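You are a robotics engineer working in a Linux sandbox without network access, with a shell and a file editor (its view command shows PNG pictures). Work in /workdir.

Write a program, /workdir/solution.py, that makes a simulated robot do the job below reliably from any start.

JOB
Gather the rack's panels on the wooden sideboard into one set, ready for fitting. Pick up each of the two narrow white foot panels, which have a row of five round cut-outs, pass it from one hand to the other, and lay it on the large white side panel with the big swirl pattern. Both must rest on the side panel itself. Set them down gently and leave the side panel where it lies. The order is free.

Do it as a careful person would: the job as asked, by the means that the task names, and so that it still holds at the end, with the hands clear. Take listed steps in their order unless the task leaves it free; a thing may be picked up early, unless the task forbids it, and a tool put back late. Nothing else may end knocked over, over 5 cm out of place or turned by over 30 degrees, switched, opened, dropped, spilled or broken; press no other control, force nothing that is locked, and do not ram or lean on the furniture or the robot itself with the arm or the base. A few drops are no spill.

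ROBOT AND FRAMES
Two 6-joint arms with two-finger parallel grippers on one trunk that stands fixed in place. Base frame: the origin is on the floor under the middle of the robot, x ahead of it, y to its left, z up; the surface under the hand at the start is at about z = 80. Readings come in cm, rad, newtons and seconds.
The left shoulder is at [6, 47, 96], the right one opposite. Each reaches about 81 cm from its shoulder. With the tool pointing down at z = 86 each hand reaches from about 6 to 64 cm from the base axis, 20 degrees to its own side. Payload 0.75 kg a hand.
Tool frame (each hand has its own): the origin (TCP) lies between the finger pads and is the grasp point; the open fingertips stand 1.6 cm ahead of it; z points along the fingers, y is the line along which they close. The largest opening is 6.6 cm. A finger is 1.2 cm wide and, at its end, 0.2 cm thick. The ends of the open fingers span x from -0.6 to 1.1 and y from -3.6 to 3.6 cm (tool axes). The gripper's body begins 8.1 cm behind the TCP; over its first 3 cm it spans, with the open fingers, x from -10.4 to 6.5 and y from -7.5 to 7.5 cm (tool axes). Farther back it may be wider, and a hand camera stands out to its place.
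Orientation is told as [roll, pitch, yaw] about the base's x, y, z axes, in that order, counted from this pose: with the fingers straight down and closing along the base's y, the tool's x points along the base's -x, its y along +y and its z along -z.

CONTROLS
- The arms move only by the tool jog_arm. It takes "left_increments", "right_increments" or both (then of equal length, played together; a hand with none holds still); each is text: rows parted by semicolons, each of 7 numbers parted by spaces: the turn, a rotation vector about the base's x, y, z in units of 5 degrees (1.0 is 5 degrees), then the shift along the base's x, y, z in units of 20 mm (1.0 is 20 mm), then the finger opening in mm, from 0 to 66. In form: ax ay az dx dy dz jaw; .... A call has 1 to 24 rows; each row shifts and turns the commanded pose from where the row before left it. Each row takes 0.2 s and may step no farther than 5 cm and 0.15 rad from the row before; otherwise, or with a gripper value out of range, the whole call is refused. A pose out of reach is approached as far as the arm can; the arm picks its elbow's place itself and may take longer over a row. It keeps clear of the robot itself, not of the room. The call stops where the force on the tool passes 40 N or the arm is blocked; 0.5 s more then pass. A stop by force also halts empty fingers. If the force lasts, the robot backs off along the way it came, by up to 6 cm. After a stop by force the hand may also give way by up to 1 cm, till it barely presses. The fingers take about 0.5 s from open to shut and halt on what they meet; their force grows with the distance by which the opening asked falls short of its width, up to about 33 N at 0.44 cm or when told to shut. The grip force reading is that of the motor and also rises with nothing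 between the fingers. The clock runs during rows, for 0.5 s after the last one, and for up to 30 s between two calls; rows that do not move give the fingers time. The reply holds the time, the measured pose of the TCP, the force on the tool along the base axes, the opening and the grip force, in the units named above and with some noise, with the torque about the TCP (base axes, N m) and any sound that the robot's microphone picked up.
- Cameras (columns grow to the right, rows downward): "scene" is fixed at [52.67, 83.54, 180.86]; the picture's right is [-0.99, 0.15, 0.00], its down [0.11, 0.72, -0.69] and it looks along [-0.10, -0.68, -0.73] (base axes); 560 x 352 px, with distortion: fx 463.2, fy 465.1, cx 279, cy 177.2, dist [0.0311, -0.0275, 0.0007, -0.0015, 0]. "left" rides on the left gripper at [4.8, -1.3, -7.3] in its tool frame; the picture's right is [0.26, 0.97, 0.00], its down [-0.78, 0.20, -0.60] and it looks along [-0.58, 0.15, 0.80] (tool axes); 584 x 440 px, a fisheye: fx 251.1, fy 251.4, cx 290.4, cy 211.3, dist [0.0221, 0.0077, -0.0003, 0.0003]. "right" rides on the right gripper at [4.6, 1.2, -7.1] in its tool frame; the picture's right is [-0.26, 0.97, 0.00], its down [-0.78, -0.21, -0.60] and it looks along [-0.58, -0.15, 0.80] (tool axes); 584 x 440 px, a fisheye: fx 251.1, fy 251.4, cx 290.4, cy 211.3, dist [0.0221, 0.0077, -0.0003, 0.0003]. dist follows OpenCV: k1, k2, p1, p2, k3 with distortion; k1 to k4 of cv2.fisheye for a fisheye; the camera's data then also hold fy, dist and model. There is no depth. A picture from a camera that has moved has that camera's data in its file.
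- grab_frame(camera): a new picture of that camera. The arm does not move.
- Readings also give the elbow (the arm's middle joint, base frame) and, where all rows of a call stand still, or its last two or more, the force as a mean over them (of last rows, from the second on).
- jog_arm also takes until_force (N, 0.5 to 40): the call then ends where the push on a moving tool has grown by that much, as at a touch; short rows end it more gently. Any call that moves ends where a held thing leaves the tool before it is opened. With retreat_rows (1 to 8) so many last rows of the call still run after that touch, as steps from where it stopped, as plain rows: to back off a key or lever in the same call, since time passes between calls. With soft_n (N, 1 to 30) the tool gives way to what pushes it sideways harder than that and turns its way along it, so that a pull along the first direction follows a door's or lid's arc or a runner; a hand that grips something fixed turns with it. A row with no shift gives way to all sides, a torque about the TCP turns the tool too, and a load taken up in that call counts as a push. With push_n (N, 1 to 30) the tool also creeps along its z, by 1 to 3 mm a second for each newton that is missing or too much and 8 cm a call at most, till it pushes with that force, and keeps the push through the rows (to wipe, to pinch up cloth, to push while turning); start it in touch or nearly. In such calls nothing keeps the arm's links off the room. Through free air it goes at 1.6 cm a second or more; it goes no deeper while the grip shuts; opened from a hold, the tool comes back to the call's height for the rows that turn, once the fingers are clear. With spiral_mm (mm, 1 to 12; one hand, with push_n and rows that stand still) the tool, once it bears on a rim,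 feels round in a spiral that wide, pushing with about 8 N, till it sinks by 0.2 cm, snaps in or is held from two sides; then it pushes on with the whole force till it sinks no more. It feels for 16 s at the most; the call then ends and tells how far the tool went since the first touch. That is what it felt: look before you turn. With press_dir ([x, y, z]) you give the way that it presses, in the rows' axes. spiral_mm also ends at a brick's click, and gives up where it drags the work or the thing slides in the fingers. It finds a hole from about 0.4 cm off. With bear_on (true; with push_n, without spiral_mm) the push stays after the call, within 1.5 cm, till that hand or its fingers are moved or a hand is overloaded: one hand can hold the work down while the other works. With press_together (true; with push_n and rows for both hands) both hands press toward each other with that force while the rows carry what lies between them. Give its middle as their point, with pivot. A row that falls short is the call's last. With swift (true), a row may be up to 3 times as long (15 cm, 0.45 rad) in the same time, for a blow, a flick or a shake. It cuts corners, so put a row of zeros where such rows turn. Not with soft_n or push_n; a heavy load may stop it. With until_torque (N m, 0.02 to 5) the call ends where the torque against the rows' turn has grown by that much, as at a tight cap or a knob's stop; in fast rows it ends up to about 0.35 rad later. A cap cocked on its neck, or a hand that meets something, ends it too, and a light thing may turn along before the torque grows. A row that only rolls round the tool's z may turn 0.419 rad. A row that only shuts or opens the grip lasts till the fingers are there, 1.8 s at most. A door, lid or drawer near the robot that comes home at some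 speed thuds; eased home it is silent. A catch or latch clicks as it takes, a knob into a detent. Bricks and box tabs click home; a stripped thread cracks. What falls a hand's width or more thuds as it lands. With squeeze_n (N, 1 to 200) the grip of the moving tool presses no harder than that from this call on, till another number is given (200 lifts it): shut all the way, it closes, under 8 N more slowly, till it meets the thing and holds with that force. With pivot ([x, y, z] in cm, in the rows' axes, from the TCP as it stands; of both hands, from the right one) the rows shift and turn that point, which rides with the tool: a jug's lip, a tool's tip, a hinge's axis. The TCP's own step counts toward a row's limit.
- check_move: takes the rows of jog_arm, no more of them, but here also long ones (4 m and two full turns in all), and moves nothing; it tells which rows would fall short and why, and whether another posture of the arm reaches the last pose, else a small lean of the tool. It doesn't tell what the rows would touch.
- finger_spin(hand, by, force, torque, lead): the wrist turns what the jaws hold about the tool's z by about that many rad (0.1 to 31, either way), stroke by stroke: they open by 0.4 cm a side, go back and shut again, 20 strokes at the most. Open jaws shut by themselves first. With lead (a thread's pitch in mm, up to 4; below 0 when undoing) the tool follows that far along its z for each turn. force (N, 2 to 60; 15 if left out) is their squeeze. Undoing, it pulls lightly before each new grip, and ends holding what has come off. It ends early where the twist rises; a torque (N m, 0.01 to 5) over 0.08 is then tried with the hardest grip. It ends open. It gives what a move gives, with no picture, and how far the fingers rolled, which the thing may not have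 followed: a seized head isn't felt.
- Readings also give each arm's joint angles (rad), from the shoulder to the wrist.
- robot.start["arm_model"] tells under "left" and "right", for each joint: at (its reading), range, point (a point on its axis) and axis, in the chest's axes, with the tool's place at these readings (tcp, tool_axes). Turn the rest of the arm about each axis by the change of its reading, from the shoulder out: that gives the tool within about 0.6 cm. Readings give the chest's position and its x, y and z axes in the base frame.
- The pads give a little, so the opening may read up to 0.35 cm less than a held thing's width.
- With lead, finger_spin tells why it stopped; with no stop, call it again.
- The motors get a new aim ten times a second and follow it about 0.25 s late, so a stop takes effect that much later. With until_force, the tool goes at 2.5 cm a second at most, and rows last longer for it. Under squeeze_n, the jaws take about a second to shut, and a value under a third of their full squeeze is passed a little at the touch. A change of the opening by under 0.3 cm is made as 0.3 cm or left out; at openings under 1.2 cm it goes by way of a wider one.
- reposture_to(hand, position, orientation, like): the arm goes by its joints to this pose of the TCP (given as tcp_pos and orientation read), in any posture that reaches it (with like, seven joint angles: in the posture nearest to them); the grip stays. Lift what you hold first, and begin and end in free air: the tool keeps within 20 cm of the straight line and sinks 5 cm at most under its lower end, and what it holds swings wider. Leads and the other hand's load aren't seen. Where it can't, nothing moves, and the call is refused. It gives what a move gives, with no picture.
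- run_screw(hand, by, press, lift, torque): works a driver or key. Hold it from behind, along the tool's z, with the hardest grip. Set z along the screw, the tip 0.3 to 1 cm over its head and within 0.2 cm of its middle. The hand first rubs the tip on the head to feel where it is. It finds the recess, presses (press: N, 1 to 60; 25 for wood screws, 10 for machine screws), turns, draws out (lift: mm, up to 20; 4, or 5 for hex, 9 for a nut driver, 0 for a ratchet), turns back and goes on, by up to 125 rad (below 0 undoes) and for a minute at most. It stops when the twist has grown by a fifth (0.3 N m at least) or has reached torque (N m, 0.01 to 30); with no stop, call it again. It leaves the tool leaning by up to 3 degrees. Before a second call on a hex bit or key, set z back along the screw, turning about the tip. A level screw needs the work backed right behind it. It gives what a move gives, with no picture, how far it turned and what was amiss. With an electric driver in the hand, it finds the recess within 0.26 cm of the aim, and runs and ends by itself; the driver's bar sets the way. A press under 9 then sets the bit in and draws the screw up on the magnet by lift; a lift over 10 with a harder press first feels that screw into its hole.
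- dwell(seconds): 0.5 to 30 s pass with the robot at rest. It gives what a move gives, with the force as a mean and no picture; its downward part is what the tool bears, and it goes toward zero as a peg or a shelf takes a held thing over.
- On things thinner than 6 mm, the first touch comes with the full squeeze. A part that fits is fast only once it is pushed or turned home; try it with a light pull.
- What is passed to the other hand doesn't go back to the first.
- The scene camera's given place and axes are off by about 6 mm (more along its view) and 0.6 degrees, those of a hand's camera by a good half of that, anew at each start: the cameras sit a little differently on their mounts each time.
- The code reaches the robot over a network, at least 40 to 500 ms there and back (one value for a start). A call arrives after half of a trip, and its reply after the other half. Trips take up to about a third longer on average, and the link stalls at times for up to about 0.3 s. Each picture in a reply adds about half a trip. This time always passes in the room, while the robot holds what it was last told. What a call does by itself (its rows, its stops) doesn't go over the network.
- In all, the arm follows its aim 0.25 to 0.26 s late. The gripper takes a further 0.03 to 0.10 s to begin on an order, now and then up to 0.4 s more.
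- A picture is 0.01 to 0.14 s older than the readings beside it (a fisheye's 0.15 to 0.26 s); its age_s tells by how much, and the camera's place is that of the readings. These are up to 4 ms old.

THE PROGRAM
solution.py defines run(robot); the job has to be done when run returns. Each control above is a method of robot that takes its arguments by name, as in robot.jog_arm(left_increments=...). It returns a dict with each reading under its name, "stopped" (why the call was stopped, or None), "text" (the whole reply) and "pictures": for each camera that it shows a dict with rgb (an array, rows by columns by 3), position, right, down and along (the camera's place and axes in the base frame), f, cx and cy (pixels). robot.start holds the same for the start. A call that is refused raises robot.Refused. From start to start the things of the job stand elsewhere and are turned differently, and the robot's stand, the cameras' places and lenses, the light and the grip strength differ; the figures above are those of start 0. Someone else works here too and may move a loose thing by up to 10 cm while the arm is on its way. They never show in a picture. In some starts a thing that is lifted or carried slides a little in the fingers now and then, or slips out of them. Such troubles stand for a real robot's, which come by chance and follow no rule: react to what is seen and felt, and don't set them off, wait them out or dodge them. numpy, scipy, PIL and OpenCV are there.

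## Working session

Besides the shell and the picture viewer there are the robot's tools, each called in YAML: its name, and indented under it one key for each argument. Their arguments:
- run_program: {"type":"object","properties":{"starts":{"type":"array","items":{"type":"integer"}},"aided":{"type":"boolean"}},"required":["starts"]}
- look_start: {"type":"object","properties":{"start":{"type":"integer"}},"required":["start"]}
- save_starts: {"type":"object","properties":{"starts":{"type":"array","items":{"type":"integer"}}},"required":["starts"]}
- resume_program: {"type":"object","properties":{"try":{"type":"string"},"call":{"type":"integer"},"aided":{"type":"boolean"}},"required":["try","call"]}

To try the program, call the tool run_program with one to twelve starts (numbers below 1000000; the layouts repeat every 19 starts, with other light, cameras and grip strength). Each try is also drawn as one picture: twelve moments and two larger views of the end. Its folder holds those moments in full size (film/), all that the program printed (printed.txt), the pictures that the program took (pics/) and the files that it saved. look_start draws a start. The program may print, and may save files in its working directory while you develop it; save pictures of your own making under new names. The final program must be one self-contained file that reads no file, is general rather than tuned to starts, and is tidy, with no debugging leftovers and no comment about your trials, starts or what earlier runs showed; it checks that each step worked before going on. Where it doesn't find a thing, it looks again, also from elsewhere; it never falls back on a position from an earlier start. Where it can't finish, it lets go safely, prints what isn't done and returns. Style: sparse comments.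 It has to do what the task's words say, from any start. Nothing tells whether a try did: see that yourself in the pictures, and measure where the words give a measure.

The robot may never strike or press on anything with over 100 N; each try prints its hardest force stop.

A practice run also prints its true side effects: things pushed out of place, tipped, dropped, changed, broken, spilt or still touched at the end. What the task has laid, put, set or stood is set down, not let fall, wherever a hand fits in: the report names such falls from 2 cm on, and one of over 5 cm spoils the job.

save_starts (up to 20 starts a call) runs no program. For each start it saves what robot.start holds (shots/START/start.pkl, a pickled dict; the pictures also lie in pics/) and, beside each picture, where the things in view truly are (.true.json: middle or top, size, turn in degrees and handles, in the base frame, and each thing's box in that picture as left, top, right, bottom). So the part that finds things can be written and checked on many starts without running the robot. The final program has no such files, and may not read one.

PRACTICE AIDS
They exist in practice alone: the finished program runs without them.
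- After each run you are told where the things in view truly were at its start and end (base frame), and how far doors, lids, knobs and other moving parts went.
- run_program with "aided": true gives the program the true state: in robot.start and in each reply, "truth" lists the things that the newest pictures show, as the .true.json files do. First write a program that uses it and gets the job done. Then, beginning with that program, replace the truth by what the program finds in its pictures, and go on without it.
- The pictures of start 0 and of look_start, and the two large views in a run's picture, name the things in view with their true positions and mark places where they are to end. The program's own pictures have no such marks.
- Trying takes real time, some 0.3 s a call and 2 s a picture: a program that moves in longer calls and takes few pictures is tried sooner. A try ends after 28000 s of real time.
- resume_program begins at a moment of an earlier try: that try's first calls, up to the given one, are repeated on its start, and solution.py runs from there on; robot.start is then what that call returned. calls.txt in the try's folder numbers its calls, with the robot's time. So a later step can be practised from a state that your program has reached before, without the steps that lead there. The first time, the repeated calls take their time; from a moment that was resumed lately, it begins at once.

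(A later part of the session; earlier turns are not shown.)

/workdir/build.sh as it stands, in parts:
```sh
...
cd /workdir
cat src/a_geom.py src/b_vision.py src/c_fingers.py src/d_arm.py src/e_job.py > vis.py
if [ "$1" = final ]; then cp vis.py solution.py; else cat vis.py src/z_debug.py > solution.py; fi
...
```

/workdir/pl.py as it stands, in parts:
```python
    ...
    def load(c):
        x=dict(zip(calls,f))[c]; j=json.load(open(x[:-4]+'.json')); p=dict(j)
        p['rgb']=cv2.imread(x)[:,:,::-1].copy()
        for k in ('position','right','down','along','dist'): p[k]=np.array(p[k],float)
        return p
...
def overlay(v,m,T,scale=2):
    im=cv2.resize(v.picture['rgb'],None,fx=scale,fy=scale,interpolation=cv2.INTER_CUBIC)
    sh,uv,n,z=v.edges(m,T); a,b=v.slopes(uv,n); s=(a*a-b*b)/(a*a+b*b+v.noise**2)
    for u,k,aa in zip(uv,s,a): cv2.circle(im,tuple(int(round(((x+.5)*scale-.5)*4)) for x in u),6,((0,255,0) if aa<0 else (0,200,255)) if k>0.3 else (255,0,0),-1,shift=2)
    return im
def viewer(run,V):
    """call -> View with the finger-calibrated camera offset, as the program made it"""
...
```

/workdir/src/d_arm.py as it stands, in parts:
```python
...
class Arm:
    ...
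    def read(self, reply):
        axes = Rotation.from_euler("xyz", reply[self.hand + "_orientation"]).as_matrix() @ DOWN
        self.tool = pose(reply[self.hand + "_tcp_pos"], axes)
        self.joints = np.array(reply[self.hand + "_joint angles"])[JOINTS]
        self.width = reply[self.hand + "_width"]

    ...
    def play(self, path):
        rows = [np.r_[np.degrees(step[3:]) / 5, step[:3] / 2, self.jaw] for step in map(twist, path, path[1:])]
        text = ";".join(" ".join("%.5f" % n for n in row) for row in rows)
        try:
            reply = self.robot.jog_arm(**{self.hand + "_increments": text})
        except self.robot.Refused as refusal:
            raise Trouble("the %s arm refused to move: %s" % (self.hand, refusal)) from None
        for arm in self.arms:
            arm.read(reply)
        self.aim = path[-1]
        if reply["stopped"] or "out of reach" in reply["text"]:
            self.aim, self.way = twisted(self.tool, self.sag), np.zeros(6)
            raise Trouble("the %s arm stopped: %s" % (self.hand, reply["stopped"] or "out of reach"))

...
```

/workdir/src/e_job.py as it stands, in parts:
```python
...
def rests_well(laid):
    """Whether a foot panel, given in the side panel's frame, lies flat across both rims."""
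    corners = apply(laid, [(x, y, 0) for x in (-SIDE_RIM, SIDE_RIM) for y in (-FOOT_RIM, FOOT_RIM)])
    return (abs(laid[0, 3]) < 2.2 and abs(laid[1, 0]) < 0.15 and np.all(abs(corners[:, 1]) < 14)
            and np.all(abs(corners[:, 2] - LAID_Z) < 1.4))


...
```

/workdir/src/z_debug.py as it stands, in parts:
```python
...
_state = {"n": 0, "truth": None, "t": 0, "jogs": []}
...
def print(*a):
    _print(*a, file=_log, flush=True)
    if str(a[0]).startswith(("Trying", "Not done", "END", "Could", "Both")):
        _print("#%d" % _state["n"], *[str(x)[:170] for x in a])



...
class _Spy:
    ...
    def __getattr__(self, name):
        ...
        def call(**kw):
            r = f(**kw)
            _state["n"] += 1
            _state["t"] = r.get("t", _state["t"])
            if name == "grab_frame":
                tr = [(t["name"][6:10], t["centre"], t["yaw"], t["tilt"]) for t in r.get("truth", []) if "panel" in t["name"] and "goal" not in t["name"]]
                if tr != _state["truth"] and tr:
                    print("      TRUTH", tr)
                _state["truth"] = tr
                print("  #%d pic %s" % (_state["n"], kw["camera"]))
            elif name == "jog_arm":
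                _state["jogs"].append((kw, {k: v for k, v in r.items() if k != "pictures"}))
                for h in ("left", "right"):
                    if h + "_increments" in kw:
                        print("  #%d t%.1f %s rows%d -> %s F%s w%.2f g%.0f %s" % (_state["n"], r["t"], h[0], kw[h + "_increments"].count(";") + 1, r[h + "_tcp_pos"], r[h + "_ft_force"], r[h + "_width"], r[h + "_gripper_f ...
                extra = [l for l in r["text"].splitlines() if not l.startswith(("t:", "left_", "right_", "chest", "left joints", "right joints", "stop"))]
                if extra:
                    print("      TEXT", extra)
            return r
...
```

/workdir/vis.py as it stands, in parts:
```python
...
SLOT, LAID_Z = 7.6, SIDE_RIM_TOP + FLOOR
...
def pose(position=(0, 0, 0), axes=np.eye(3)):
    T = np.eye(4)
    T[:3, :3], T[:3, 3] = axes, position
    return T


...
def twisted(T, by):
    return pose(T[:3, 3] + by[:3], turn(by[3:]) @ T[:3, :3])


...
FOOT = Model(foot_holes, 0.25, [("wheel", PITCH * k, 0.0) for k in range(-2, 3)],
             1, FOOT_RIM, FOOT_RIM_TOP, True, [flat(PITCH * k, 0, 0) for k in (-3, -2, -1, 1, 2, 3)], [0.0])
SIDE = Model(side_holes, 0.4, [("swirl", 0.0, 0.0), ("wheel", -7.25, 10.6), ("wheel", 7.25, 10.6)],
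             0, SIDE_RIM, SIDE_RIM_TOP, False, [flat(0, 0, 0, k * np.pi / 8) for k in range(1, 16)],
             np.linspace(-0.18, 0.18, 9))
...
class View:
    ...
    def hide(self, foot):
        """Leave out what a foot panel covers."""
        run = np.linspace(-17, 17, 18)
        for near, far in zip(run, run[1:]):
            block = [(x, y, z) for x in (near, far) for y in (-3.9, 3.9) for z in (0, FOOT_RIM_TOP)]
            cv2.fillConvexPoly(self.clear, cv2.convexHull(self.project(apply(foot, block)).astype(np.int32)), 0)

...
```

```bash
cd /workdir && cat tmp/o3.py; cat tmp/mkset.py; cat tmp/t8.py
```

```text
import sys,pickle; sys.path.insert(0,'/workdir')
import vis; from vis import *
from pl import *
S={(o['run'],o['call']):o for o in pickle.load(open('tmp/set.pkl','rb'))}
ims=[]
for a in sys.argv[1:]:
    run,c=a.split(':'); o=S[run,int(c)]
    v=viewer(run,vis)(o['call'],o['cam']); g=v.refine(FOOT,o['T'],o['T'],(1.5,.07)); print(a,g.score,g.quality)
    ims.append(overlay(v,FOOT,g.T,2)[:600,250:950])
while len(ims)%3: ims.append(ims[0]*0)
cv2.imwrite('tmp/a.png',np.vstack([np.hstack(ims[i:i+3]) for i in range(0,len(ims),3)])[:,:,::-1])
"""collect (run, call, camera, logged pose, truth) for the foot fits of earlier runs"""
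import sys,re,glob,os,pickle,ast; sys.path.insert(0,'/workdir')
import numpy as np
from scipy.spatial.transform import Rotation
out=[]
for run in sys.argv[1:]:
    d='/workdir/runs/'+run
    L=open(d+('/log.txt' if os.path.exists(d+'/log.txt') else '/printed.txt')).read().splitlines()
    truth=None;call=None;phase=None;first=False
    for l in L:
        if l.startswith('=='): phase=l.split()[1]; hand=l.split()[2] if len(l.split())>2 else ''
        if 'TRUTH' in l: truth=ast.literal_eval(l.split('TRUTH')[1].strip())
        m=re.match(r'\s+#(\d+) pic (\w+)',l)
        if m: call,cam,first=int(m[1]),m[2],True
        m=re.search(r'find FOOT \S+ (-?\d+)/(\S+)/(\d+) \[(\S+) (\S+) (\S+) \| r(\S+) p(\S+) y(\S+)\]',l)
        if m and first and call:
            first=False; v=[float(x) for x in m.groups()]
            T=np.eye(4);T[:3,3]=v[3:6];T[:3,:3]=Rotation.from_euler('xyz',v[6:],degrees=True).as_matrix()
            out.append(dict(run=run,call=call,cam=cam,phase=phase,T=T,score=v[0],q=v[1],truth=truth))
pickle.dump(out,open('/workdir/tmp/set.pkl','wb'))
print(len(out))
for o in out:
    if o['q']<0.62: print(o['run'],o['call'],o['cam'],o['phase'],o['score'],o['q'],o['T'][:3,3],[t[1] for t in o['truth'] if t[0]=='foot'])
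import sys,pickle,time; sys.path.insert(0,'/workdir')
import vis; from vis import *
from pl import viewer
from multiprocessing import Pool
S=pickle.load(open('tmp/set.pkl','rb'))
def f(run):
    V=viewer(run,vis); out=[]
    for o in S:
        if o['run']==run and o['phase'] in('take','check_grip'):
            v=V(o['call'],o['cam']); g=v.refine(FOOT,o['T'],o['T'],(1.5,.07))
            out.append((g.quality,g.score,o['q'],o['score'],run,o['call'],o['cam'],o['phase'],norm(g.T[:3,3]-o['T'][:3,3])))
    return out
with Pool(8) as p: R=sum(p.map(f,sorted({o['run'] for o in S})),[])
R.sort()
for r in R[:25]: print('%.2f %d  was %.2f %d %s %d %s %s %.2f'%r)
print(len(R),np.mean([r[0] for r in R]),np.mean([r[2] for r in R]))
```

```bash
cd /workdir && cat > tmp/o4.py <<'E'
import sys; sys.path.insert(0,'/workdir')
import vis; from vis import *
from pl import *
def P(x,y,z,r,p,w): return pose((x,y,z),Rotation.from_euler('xyz',[r,p,w],degrees=True).as_matrix())
V=viewer('015_start208',vis)
ims=[]
for c,F,S in ((55,P(49.32,-7.64,82.17,-1.1,-2.5,3.3),P(49.12,-0.04,78.81,-1.0,-0.7,5.2)),(87,P(49.46,-7.43,81.82,-.8,-2.7,3.9),P(48.65,-0.08,78.66,-0.8,-0.6,5.4))):
    v=V(c,'right'); a=overlay(v,FOOT,F,2); v.hide(F); b=overlay(v,SIDE,S,2)
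    ims.append(np.hstack([a[100:750,200:1000],b[100:750,200:1000]]))
cv2.imwrite('tmp/a.png',np.vstack(ims)[:,:,::-1])
E
python3 tmp/o4.py
```

```text
(no output)
```

View /workdir/tmp/a.png

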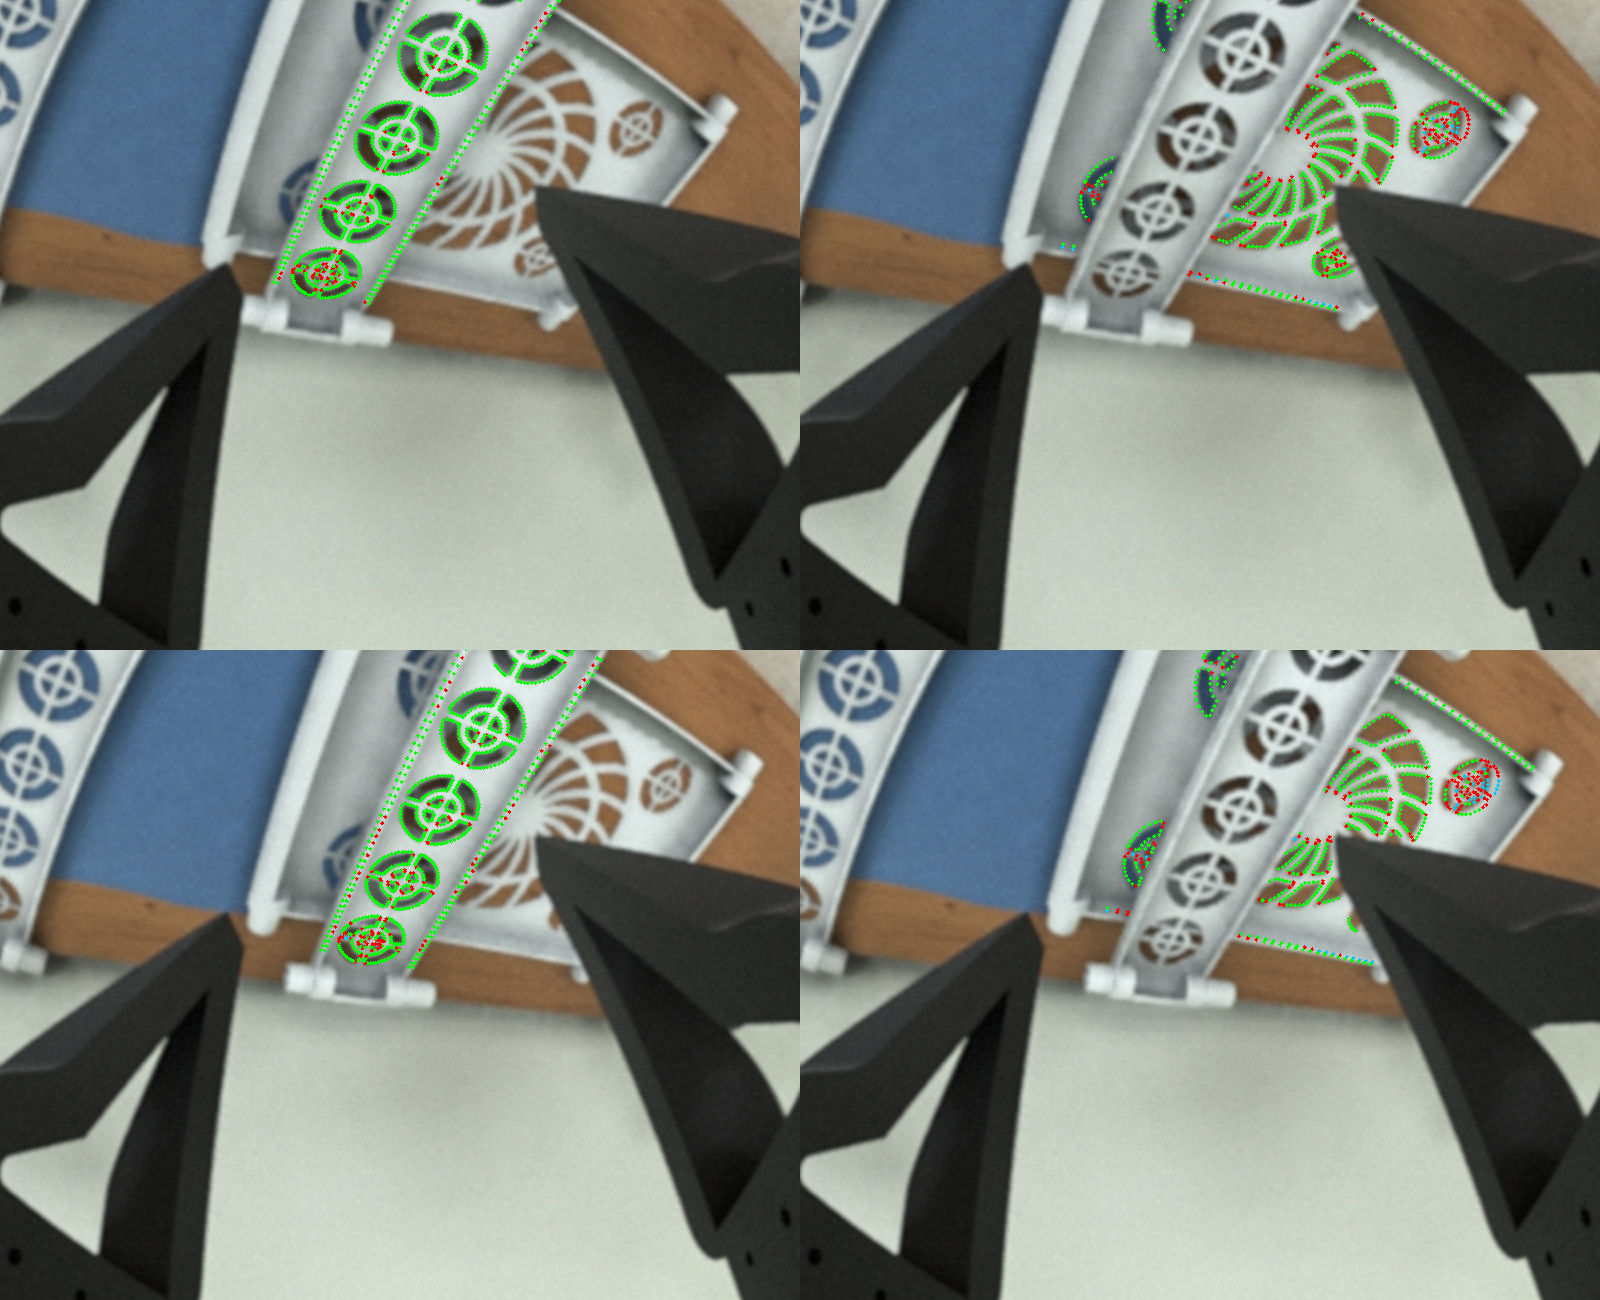

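```bash
cd /workdir && awk '/#6[0-9] |#7[0-9] |#8[0-3] /{p=1} p{print} /#84 /{exit}' runs/015_start212/log.txt | cut -c1-230 | head -90; grep -n "find FOOT" runs/015_start212/log.txt | head -3; for r in 016 017 018 019 021 022; do echo == $r; cat runs/${r}_start212/printed.txt | head -20 | cut -c1-200; tail -8 runs/${r}_start212/solution.py | cut -c1-400; done
```

```text
  #60 t111.7 r rows4 -> [44.67, -9.23, 84.83] F[1.3, 3.6, 3.6] w1.41 g0 
  #61 t113.5 r rows5 -> [44.04, -9.36, 85.61] F[10.4, 12.6, -7.1] w1.41 g0 
      nudge [-0.65 -0.05  1.12] err [ 0.02 -0.08 -0.34] [-0.7  0.5 -0.3] dq [ 10 -32  15   8  19  -3] got [ 10 -19   2  14  33  -9] way [-0.1  0.5  0.5 -0.5 -0.5  0.5] sag [0.28 0.39 0.96]
  #62 t115.3 r rows5 -> [40.35, -9.24, 92.34] F[9.6, 12.2, -4.0] w2.62 g0 
== park left
  #63 t118.2 l rows11 -> [46.62, 35.29, 98.03] F[16.0, -4.9, -0.1] w6.61 g0 
== inspect right
  #64 t120.4 r rows7 -> [47.55, -14.47, 103.58] F[-15.6, -11.0, -6.7] w6.61 g0 
== watch right [52.69 -0.95 80.25 | r0.0 p0.0 y-1.1] [53.15 -8.37 82.56 | r0.3 p-0.1 y-0.5]
  #65 pic right
      find FOOT 0.3s 547/0.75/0 [55.28 -6.97 82.78 | r-0.9 p-2.2 y0.2] [543, 421, -73, -117, -155, -157, -175]
      find FOOT 0.7s 552/0.76/0 [55.30 -6.94 82.70 | r-0.8 p-2.4 y0.1] [542, 499, -72, -76, -101, -189, -194]
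      find SIDE 0.5s 326/0.66/0 [55.06 0.34 79.74 | r-0.7 p-0.7 y0.9] [248, 125, -28, -115, -134, -148]
      find SIDE 0.7s 331/0.67/0 [55.06 0.34 79.74 | r-0.9 p-0.9 y0.9] [329, 324, 309, 295, 294, 185, -115]
      REL [0.14 -7.35 2.95 | r-0.1 p-1.5 y-0.8]
== park right
  #66 t125.5 r rows8 -> [46.39, -36.89, 97.48] F[14.8, 5.0, 2.3] w6.61 g0 
      find FOOT 0.3s 302/0.49/0 [47.11 -33.75 80.23 | r-0.0 p0.0 y-33.0] [90, -79, -175, -264]
== find_foot right
  #67 t127.2 r rows3 -> [41.1, -37.12, 97.62] F[14.1, 2.9, 2.4] w6.61 g0 
  #68 pic right
      find FOOT 1.1s 701/0.84/0 [48.79 -33.35 80.43 | r-0.9 p-4.0 y-31.1] [700, 495, 38, 29, -8, -72, -129]
== take right [48.79 -33.35 80.43 | r-0.9 p-4.0 y-31.1]
  #69 t131.3 r rows9 -> [36.59, -30.23, 88.84] F[-4.7, -6.0, 1.4] w6.61 g0 
  #70 pic right
      find FOOT 0.4s 528/0.82/0 [48.55 -30.89 81.41 | r1.2 p-2.8 y-28.9] [525, -38, -58, -121, -141, -190, -306]
      find FOOT 0.9s 531/0.83/0 [48.54 -30.91 81.42 | r1.0 p-2.9 y-29.0] [527, 525, -19, -126, -137, -145, -306]
      off_grip [ 1.05 -1.48  6.4 ] [-1.85 -2.57 -2.44]
  #71 t134.3 r rows3 -> [37.36, -29.1, 86.32] F[-7.4, -5.4, 3.4] w2.58 g0 
      nudge [ 0.8   1.24 -2.56] err [ 0.01 -0.1   0.04] [ 0.1 -0.2 -0.2] dq [ -20   70   -2   21 -114  -33] got [ -21   69    0   19 -117  -32] way [ 1.  1. -1. -1.  1.  1.] sag [ 0.13  0.16 -0.31]
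  #72 pic right
      find FOOT 0.3s 329/0.91/0 [48.40 -30.89 81.27 | r1.3 p-2.6 y-28.8] [329, 329, 328, 328, 328, -35, -51, -62]
      off_grip [ 0.24 -0.    3.92] [ 0.1  -0.34 -0.38]
  #73 t137.1 r rows6 -> [37.86, -29.6, 83.81] F[0.2, 1.5, 6.4] w2.58 g0 
      nudge [ 0.7  -0.31 -2.39] err [-0.2  -0.15 -0.11] [-0.1  0.3  0.2] dq [-25  65  11 -34 -75  23] got [-26  65  14 -39 -77  23] way [-1.  1. -1.  1. -1. -1.] sag [ 0.38  0.33 -0.21]
  #74 pic right
      find FOOT 0.3s 275/0.88/0 [48.16 -30.79 81.17 | r1.6 p-2.4 y-28.6] [275, 275, 274, 274, -41, -44]
      off_grip [ 0.16 -0.2   1.47] [-0.5  -0.04 -0.09]
  #75 t139.3 r rows4 -> [38.34, -29.74, 82.4] F[-8.6, -3.9, 10.1] w2.58 g0 
      nudge [ 0.49 -0.01 -1.45] err [-0.03 -0.08  0.05] [-0.2  0.1  0.1] dq [-12  43   3 -32 -51  31] got [-16  42   1 -31 -45  28] way [-1.  1.  1. -1. -1.  1.] sag [ 0.38  0.33 -0.21]
  #76 pic right
      find FOOT 0.2s 257/0.88/0 [48.19 -30.74 81.20 | r2.2 p-3.0 y-28.5] [256, 256]
      off_grip [ 0.08 -0.13  0.17] [-0.77  0.58 -0.07]
  #77 t141.1 r rows2 -> [38.43, -29.75, 82.42] F[-5.1, -3.3, 4.2] w2.58 g0 
  #78 t142.8 r rows4 -> [38.47, -29.78, 82.42] F[-1.4, 0.5, 3.4] w0.19 g25 
== check_grip right
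  #79 pic right
      find FOOT 0.2s 219/0.96/0 [48.25 -30.85 81.12 | r2.5 p-2.3 y-28.0] [219, 219, 219, 33, -49]
      off_grip [ 0.07 -0.01  0.16] [-1.07 -0.17 -0.46]
== hand_over right left
== carry right [44.00 0.00 90.50 | r0.0 p0.0 y90.0]
  #80 t149.1 r rows24 -> [44.16, -16.95, 92.33] F[-12.7, -9.6, -2.8] w0.23 g25 
  #81 t151.4 r rows8 -> [47.94, -9.16, 92.21] F[-17.6, -14.3, -3.4] w0.23 g25 
== check_grip right
  #82 pic right
      find FOOT 0.2s 163/0.74/0 [44.34 -0.04 90.20 | r2.6 p1.4 y89.3] [162, 162, 162, 162]
      off_grip [ 0.14 -0.03  0.3 ] [-1.91 -1.98 -0.19]
== take left [44.34 -0.04 90.20 | r-2.6 p-1.4 y-90.7] right
  #83 t155.3 l rows12 -> [48.62, 11.55, 98.63] F[-19.2, 12.7, -6.3] w6.61 g0 
  #84 pic left
4:      find FOOT 0.3s 592/0.76/0 [52.67 24.31 80.13 | r-0.0 p0.0 y-0.2] [-59, -143, -189, -247]
8:      find FOOT 0.7s 645/0.85/0 [52.99 24.89 79.75 | r-0.9 p1.5 y0.2] [641, 389, 388, 5, -158, -178, -191]
12:      find FOOT 0.3s 648/0.81/0 [53.33 25.75 79.60 | r-0.4 p1.7 y0.9] [647, 644, -152, -157, -161, -195]
== 016
[38.42, -29.73, 82.41] [-5.0, -2.9, 5.1] 2.58
[38.49, -29.77, 82.44] [-1.9, 0.7, 4.9] 0.23
{'centre': [53.1, -33.8, 80.1]}
[38.01, -30.07, 83.69] [2.2, 1.0, -10.2] 0.23
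{'centre': [53.1, -33.8, 80.1]}
[38.01, -30.04, 86.18] [0.7, -0.7, -11.6] 0.23
{'centre': [53.2, -33.7, 80.3]}
[38.26, -29.9, 91.06] [1.7, 0.4, -9.9] 0.23
{'centre': [54.6, -32.7, 81.3]}
[38.51, -29.73, 82.84] [1.6, 2.0, 5.6] 0.23
[38.45, -29.76, 82.71] [-1.5, -2.6, 3.7] 2.62
[38.26, -29.8, 89.32] [0.7, 0.3, -10.2] 2.62
{'centre': [54.7, -32.7, 80.2]}
    def look():
        r=robot.grab_frame(camera="right")
        for t in r.get("truth",[]):
            if "liner" in t["name"]: print({k:v for k,v in t.items() if k in("centre","size")})
    def still(jaw,n=4): return jog([[0]*6+[jaw]]*n)
    def up(dz,jaw,n=2): return jog([[0,0,0,0,0,dz/2/n,jaw]]*n+[[0]*6+[jaw]])
    def relax(jaw=26): return jog([[0.02944,-0.06717,0.01999,0.04592,0.03631,0.22086,jaw],[0]*6+[jaw]])
    relax(); still(0); look(); up(2.5,0); look(); up(2.5,0); look(); up(5,0); look(); robot.grab_frame(camera="scene"); up(-10,0,8); still(26); up(8,26,4); look()
== 017
[38.27, -29.8, 82.44] [-7.2, -4.2, 6.5] 2.58
[38.29, -29.77, 82.42] [-7.2, -3.4, 6.1] 0.23
{'centre': [53.0, -33.9, 80.1]}
[37.92, -30.09, 86.95] [4.0, 1.6, -9.8] 0.23
{'centre': [53.3, -33.5, 80.6]}
    def look():
        r=robot.grab_frame(camera="right")
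        for t in r.get("truth",[]):
            if "liner" in t["name"]: print({k:v for k,v in t.items() if k in("centre","size")})
    def still(jaw,n=4): return jog([[0]*6+[jaw]]*n)
    def up(dz,jaw,n=2): return jog([[0,0,0,0,0,dz/2/n,jaw]]*n+[[0]*6+[jaw]])
    def relax(jaw=26): return jog([[0.02944,-0.06717,0.01999,0.04592,0.03631,0.22086,jaw],[0]*6+[jaw]])
    jog([[0.02783,-0.01623,0.00026,0.0849,-0.00957,-0.2428+0.2/6,26]]*3+[[0]*6+[26]]); still(0); look(); up(6,0); look()
== 018
[38.15, -29.86, 82.52] [-5.8, -4.4, 4.8] 2.58
[38.32, -29.8, 82.53] [-4.8, -1.0, 5.8] 0.23
{'centre': [53.0, -33.9, 80.1]}
[37.91, -30.09, 87.13] [1.6, -0.2, -11.2] 0.23
{'centre': [53.2, -33.6, 80.5]}
    def look():
        r=robot.grab_frame(camera="right")
        for t in r.get("truth",[]):
            if "liner" in t["name"]: print({k:v for k,v in t.items() if k in("centre","size")})
    def still(jaw,n=4): return jog([[0]*6+[jaw]]*n)
    def up(dz,jaw,n=2): return jog([[0,0,0,0,0,dz/2/n,jaw]]*n+[[0]*6+[jaw]])
    def relax(jaw=26): return jog([[0.02944,-0.06717,0.01999,0.04592,0.03631,0.22086,jaw],[0]*6+[jaw]])
    jog([[0.02783,-0.01623,0.00026,0.0849,-0.00957,-0.2428+0.42/6,26]]*3+[[0]*6+[26]]); still(0); look(); up(6,0); look()
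== 019
[38.13, -29.89, 82.77] [-6.1, -4.6, 4.5] 2.58
[38.29, -29.82, 82.76] [-4.8, -1.0, 5.6] 0.23
{'centre': [53.0, -33.9, 80.1]}
[37.89, -30.14, 87.37] [1.4, 0.2, -10.3] 0.23
{'centre': [53.1, -33.6, 80.5]}
    def look():
        r=robot.grab_frame(camera="right")
        for t in r.get("truth",[]):
            if "liner" in t["name"]: print({k:v for k,v in t.items() if k in("centre","size")})
    def still(jaw,n=4): return jog([[0]*6+[jaw]]*n)
    def up(dz,jaw,n=2): return jog([[0,0,0,0,0,dz/2/n,jaw]]*n+[[0]*6+[jaw]])
    def relax(jaw=26): return jog([[0.02944,-0.06717,0.01999,0.04592,0.03631,0.22086,jaw],[0]*6+[jaw]])
    jog([[0.02783,-0.01623,0.00026,0.0849,-0.00957,-0.2428+0.65/6,26]]*3+[[0]*6+[26]]); still(0); look(); up(6,0); look()
== 021
[37.82, -29.65, 83.72] [-4.0, -2.8, 3.5] 0.0
[37.55, -29.94, 87.24] [0.1, -0.8, -10.1] 0.0
{'centre': [53.0, -33.9, 80.1]}
[37.6, -29.91, 87.36] [1.0, -0.2, -10.2] 2.58
[37.98, -29.62, 83.68] [1.2, 1.3, 6.2] 2.58
{'centre': [53.0, -33.9, 80.1]}
[37.34, -29.22, 82.41] [1.8, 0.9, 11.9] 2.58
{'centre': [53.0, -33.8, 80.1]}
[37.3, -29.1, 82.38] [1.6, -0.4, 10.6] 0.23
{'centre': [53.0, -33.8, 80.1]}
[36.53, -29.67, 86.58] [1.0, -1.2, -12.3] 0.23
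{'centre': [53.0, -33.6, 80.4]}
    def look():
        r=robot.grab_frame(camera="right")
        for t in r.get("truth",[]):
            if "liner" in t["name"]: print({k:v for k,v in t.items() if k in("centre","size")})
    def still(jaw,n=4): return jog([[0]*6+[jaw]]*n)
    def up(dz,jaw,n=2): return jog([[0,0,0,0,0,dz/2/n,jaw]]*n+[[0]*6+[jaw]])
    def relax(jaw=26): return jog([[0.02944,-0.06717,0.01999,0.04592,0.03631,0.22086,jaw],[0]*6+[jaw]])
    still(0); up(5,0); look(); still(26); up(-5.2,26,4); look(); jog([[0,0,0,-.14,.09,-0.26,26]]*3+[[0]*6+[26]]); look(); still(0); look(); up(6,0); look()
== 022
            foot2, cloth2 = truth()
            print(dict(u=u, off=off.round(2).tolist(), yaw=float(yaw_of(job.loose)), foot=foot, cloth=cloth, cloth2=cloth2), file=log, flush=True)
            right.nudge(shifted(home, [0, 0, 1.5]), speed=1.5)
            right.nudge(home, speed=0.5, touching=True)
            right.let_go()
        except Trouble as t:
            print("trouble", u, t)
            right.let_go()
```

```bash
cd /workdir && python3 - <<'E'
import json,glob
for f in sorted(glob.glob('shots/3/pics/*scene*.true.json')):
    j=json.load(open(f))
    for t in (j if isinstance(j,list) else j.get('things',j)): print(t)
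E
ls shots; cat runs/020_start12/map.txt | cut -c1-600
```

```text
{'name': 'white foot panel', 'centre': [53.0, 25.5, 81.4], 'size': [12.3, 34.0, 2.8], 'yaw': 90.0, 'tilt': 0, 'foot_top_z': [80.0, 82.8], 'box': [199, 158, 290, 204]}
{'name': 'white side panel', 'centre': [53.0, 0.0, 81.5], 'size': [26.6, 34.0, 2.8], 'yaw': 180.0, 'tilt': 0, 'foot_top_z': [80.0, 83.0], 'box': [224, 108, 307, 172]}
{'name': 'white foot panel', 'centre': [47.3, -33.1, 81.5], 'size': [12.3, 34.0, 2.8], 'yaw': -123.0, 'tilt': 0, 'foot_top_z': [80.1, 83.0], 'box': [271, 76, 333, 118]}
{'name': 'tape measure', 'centre': [65.0, 43.0, 83.3], 'size': [7.2, 3.2, 6.7], 'yaw': 180.0, 'tilt': 1, 'foot_top_z': [80.0, 86.7], 'box': [184, 196, 207, 216]}
{'name': 'blue liner cloth', 'centre': [53.0, -33.9, 80.1], 'corners': [[40.1, -9.7, 80.1], [40.5, -57.6, 80.1], [66.2, -58.6, 80.1], [65.8, -10.7, 80.1]], 'top_z': 80.2, 'own_corners': [[66.2, -58.6, 80.1], [65.8, -10.7, 80.1], [40.1, -9.7, 80.1], [40.5, -57.6, 80.1]], 'lies_open': 1.0, 'box': [250, 66, 324, 131]}
0
1
10
11
12
13
14
15
16
17
18
2
3
4
5
6
7
8
9
{'u': 12, 'off': [0.02, 0.0, 0.25], 'yaw': 1.0215156514873964, 'foot': {'name': 'white foot panel', 'centre': [58.4, -36.9, 81.5], 'size': [12.3, 34.0, 2.8], 'yaw': 147.0, 'tilt': 0, 'foot_top_z': [80.1, 83.0]}, 'cloth': {'name': 'blue liner cloth', 'centre': [53.0, -33.9, 80.1], 'corners': [[40.1, -9.7, 80.1], [40.4, -57.6, 80.1], [66.2, -58.7, 80.1], [65.8, -10.7, 80.1]], 'top_z': 80.2, 'own_corners': [[66.2, -58.7, 80.1], [65.8, -10.7, 80.1], [40.1, -9.7, 80.1], [40.4, -57.6, 80.1]], 'lies_open': 1.0}, 'cloth2': {'name': 'blue liner cloth', 'centre': [53.0, -33.9, 80.1], 'corners': [[40.1, 
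{'u': 11, 'off': [0.16, 0.0, 0.24], 'yaw': 0.9898154747357448, 'foot': {'name': 'white foot panel', 'centre': [59.3, -37.1, 81.5], 'size': [12.3, 34.0, 2.8], 'yaw': 145.0, 'tilt': 0, 'foot_top_z': [80.1, 83.0]}, 'cloth': {'name': 'blue liner cloth', 'centre': [53.0, -33.9, 80.1], 'corners': [[40.1, -9.7, 80.1], [40.4, -57.6, 80.1], [66.2, -58.7, 80.1], [65.8, -10.7, 80.1]], 'top_z': 80.2, 'own_corners': [[66.2, -58.7, 80.1], [65.8, -10.7, 80.1], [40.1, -9.7, 80.1], [40.4, -57.6, 80.1]], 'lies_open': 1.0}, 'cloth2': {'name': 'blue liner cloth', 'centre': [53.0, -33.9, 80.1], 'corners': [[40.1, 
{'u': 10, 'off': [0.27, 0.0, 0.19], 'yaw': 0.9469861364783991, 'foot': {'name': 'white foot panel', 'centre': [60.0, -37.1, 81.5], 'size': [12.3, 34.0, 2.8], 'yaw': 142.0, 'tilt': 0, 'foot_top_z': [80.0, 83.0]}, 'cloth': {'name': 'blue liner cloth', 'centre': [53.0, -33.9, 80.1], 'corners': [[40.1, -9.7, 80.1], [40.5, -57.6, 80.1], [66.2, -58.7, 80.1], [65.8, -10.7, 80.1]], 'top_z': 80.2, 'own_corners': [[66.2, -58.7, 80.1], [65.8, -10.7, 80.1], [40.1, -9.7, 80.1], [40.5, -57.6, 80.1]], 'lies_open': 1.0}, 'cloth2': {'name': 'blue liner cloth', 'centre': [53.0, -33.9, 80.1], 'corners': [[40.1, 
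{'u': 9, 'off': [-0.21, -0.0, 0.24], 'yaw': 0.953969024010076, 'foot': {'name': 'white foot panel', 'centre': [60.0, -36.8, 81.5], 'size': [12.3, 34.0, 2.8], 'yaw': 143.0, 'tilt': 0, 'foot_top_z': [80.1, 83.0]}, 'cloth': {'name': 'blue liner cloth', 'centre': [52.9, -33.7, 80.1], 'corners': [[40.1, -9.7, 80.1], [40.4, -57.5, 80.1], [66.1, -58.3, 80.1], [65.8, -10.7, 80.1]], 'top_z': 80.2, 'own_corners': [[66.1, -58.3, 80.1], [65.8, -10.7, 80.1], [40.1, -9.7, 80.1], [40.4, -57.5, 80.1]], 'lies_open': 1.0}, 'cloth2': {'name': 'blue liner cloth', 'centre': [52.9, -33.8, 80.1], 'corners': [[40.1, 
{'u': 8, 'off': [-0.11, -0.0, 0.22], 'yaw': 0.9544118697499151, 'foot': {'name': 'white foot panel', 'centre': [60.1, -36.8, 81.5], 'size': [12.3, 34.0, 2.8], 'yaw': 143.0, 'tilt': 0, 'foot_top_z': [80.1, 83.0]}, 'cloth': {'name': 'blue liner cloth', 'centre': [52.9, -33.8, 80.1], 'corners': [[40.1, -9.7, 80.1], [40.4, -57.5, 80.1], [66.1, -58.4, 80.1], [65.8, -10.7, 80.1]], 'top_z': 80.2, 'own_corners': [[66.1, -58.4, 80.1], [65.8, -10.7, 80.1], [40.1, -9.7, 80.1], [40.4, -57.5, 80.1]], 'lies_open': 1.0}, 'cloth2': {'name': 'blue liner cloth', 'centre': [52.9, -33.8, 80.1], 'corners': [[40.1,
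{'u': 7, 'off': [0.3, 0.0, 0.22], 'yaw': 0.9626970797263749, 'foot': {'name': 'white foot panel', 'centre': [60.2, -36.8, 81.5], 'size': [12.3, 34.0, 2.8], 'yaw': 143.0, 'tilt': 0, 'foot_top_z': [80.1, 83.0]}, 'cloth': {'name': 'blue liner cloth', 'centre': [52.9, -33.8, 80.1], 'corners': [[40.1, -9.7, 80.1], [40.4, -57.5, 80.1], [66.1, -58.4, 80.1], [65.8, -10.7, 80.1]], 'top_z': 80.2, 'own_corners': [[66.1, -58.4, 80.1], [65.8, -10.7, 80.1], [40.1, -9.7, 80.1], [40.4, -57.5, 80.1]], 'lies_open': 1.0}, 'cloth2': {'name': 'blue liner cloth', 'centre': [52.9, -33.8, 80.1], 'corners': [[40.1, -9
{'u': 6, 'off': [0.04, -0.0, 0.24], 'yaw': 0.9758302769906042, 'foot': {'name': 'white foot panel', 'centre': [60.0, -36.9, 81.5], 'size': [12.3, 34.0, 2.8], 'yaw': 144.0, 'tilt': 0, 'foot_top_z': [80.0, 83.0]}, 'cloth': {'name': 'blue liner cloth', 'centre': [52.9, -33.8, 80.1], 'corners': [[40.1, -9.7, 80.1], [40.4, -57.5, 80.1], [66.1, -58.4, 80.1], [65.8, -10.7, 80.1]], 'top_z': 80.2, 'own_corners': [[66.1, -58.4, 80.1], [65.8, -10.7, 80.1], [40.1, -9.7, 80.1], [40.4, -57.5, 80.1]], 'lies_open': 1.0}, 'cloth2': {'name': 'blue liner cloth', 'centre': [52.9, -33.8, 80.1], 'corners': [[40.1, 
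{'u': 4, 'off': [0.03, 0.01, 0.16], 'yaw': 0.8765418593041574, 'foot': {'name': 'white foot panel', 'centre': [58.6, -35.0, 81.6], 'size': [12.3, 34.0, 2.8], 'yaw': 139.0, 'tilt': 0, 'foot_top_z': [80.1, 83.0]}, 'cloth': {'name': 'blue liner cloth', 'centre': [53.2, -33.7, 80.1], 'corners': [[40.1, -9.8, 80.1], [41.4, -57.7, 80.1], [67.2, -57.5, 80.1], [65.8, -10.8, 80.1]], 'top_z': 80.6, 'own_corners': [[67.2, -57.5, 80.1], [65.8, -10.8, 80.1], [40.1, -9.8, 80.1], [41.4, -57.7, 80.1]], 'lies_open': 1.0}, 'cloth2': {'name': 'blue liner cloth', 'centre': [53.2, -33.7, 80.2], 'corners': [[40.1, 
```

```bash
cd /workdir && python3 - <<'E'
import re
p='src/e_job.py'; s=open(p).read()
s=s.replace("np.all(abs(corners[:, 2] - LAID_Z) < 1.4))","np.all(abs(corners[:, 2] - LAID_Z) < 2.5))")
open(p,'w').write(s)
p='src/d_arm.py'; s=open(p).read()
s=s.replace("self.aim, self.way = twisted(self.tool, self.sag), np.zeros(6)","self.aim, self.way = self.tool, np.zeros(6)")
open(p,'w').write(s)
E
grep -rh -i -E "commanded|stopped|reach" runs/*/log.txt | grep TEXT | cut -c1-400 | sort | uniq -c | sort -rn | head -8
python3 - <<'E'
p='/workdir/src/z_debug.py'; s=open(p).read()
s=s.replace('''                if tr != _state["truth"] and tr:''','''                cl = [(t["centre"], t.get("top_z")) for t in r.get("truth", []) if "liner" in t["name"]]
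                if cl and cl != _state.get("cloth"):
                    print("      CLOTH", cl)
                    _state["cloth"] = cl
                if tr != _state["truth"] and tr:''')
open(p,'w').write(s)
E
./build.sh; rm -f log.txt; grep -l . runs/*start3/printed.txt runs/*start22/printed.txt
```

```text
      1       TEXT ['left hand out of reach, approached as far as the arm can: row 7 (row 7: the arm is stretched; short by 1.0 cm and 0.017 rad)']
      1       TEXT ['left hand out of reach, approached as far as the arm can: row 7 (row 7: the arm is stretched; short by 0.6 cm and 0.017 rad)']
      1       TEXT ['left hand out of reach, approached as far as the arm can: row 6 (row 6: the arm is stretched; short by 0.3 cm and 0.0 rad)']
runs/010_start3/printed.txtgrep: runs/*start22/printed.txt: No such file or directory
```

```bash
cd /workdir && python3 - <<'E'
import glob,pickle
seen=set()
for f in sorted(glob.glob('runs/*/jogs.pkl')):
    st,J=pickle.load(open(f,'rb'))
    for kw,r in J:
        if r['stopped'] or 'reach' in r['text']:
            t=[l for l in r['text'].splitlines() if not l.startswith(('t:','left_','right_','chest'))]
            print(f,r['stopped'],t)
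E
grep -h -i "commanded" -r runs/*/printed.txt runs/*/calls.txt runs/*/log.txt | cut -c1-330 | head -5
```

```text
runs/008_start1/jogs.pkl None ['left hand out of reach, approached as far as the arm can: row 7 (row 7: the arm is stretched; short by 0.6 cm and 0.017 rad)', "left joints allow a turn about the tool's z of: [2.094, -3.84]"]
runs/008_start13/jogs.pkl None ['left hand out of reach, approached as far as the arm can: row 6 (row 6: the arm is stretched; short by 0.3 cm and 0.0 rad)', "left joints allow a turn about the tool's z of: [2.094, -3.84]"]
runs/008_start2/jogs.pkl None ['left hand out of reach, approached as far as the arm can: row 7 (row 7: the arm is stretched; short by 1.0 cm and 0.017 rad)', "left joints allow a turn about the tool's z of: [2.094, -3.84]"]
l t 83.7 cmd [39.41 33.82 79.41] err [ 0.52 -0.36  2.47] dq [  1  -2   0  -2 -10   2] lag [-13  67   2  24 -25 -31] F [-3.5, 2.2, 2.2] w 2.4 0.1 stopped in row 2 (left hand): the force on the tool passed its limit at 40 N (the readings are from after the stop); the commanded pose is now the measured one
l t 123.1 cmd [41.17 33.17 75.12] err [ 2.87 -2.98  7.49] dq [ 1  0  0 -6  3  0] lag [-34 171  17  60 -34  15] F [-2.2, 1.2, 4.6] w 2.32 0.1 stopped in row 2 (left hand): the force on the tool passed its limit at 42 N (the readings are from after the stop); the commanded pose is now the measured one
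  #58 t93.2 r rows5 -> [51.76, -44.62, 82.39] F[-6.4, 0.0, -2.4] w2.70 g0 stopped in row 1 (right hand): the force on the tool passed its limit at 40 N (the readings are from after the stop); the commanded pose is now the measured one
      TEXT ["right joints allow a turn about the tool's z of: [4.363, -1.745]", 'stops so far: 1, the hardest at 40 N', 'stopped in row 1 (right hand): the force on the tool passed its limit at 40 N (the readings are from after the stop); the commanded pose is now the measured one']
<run_path>.Trouble: the right arm stopped: stopped in row 1 (right hand): the force on the tool passed its limit at 40 N (the readings are from after the stop); the commanded pose is now the measured one
```

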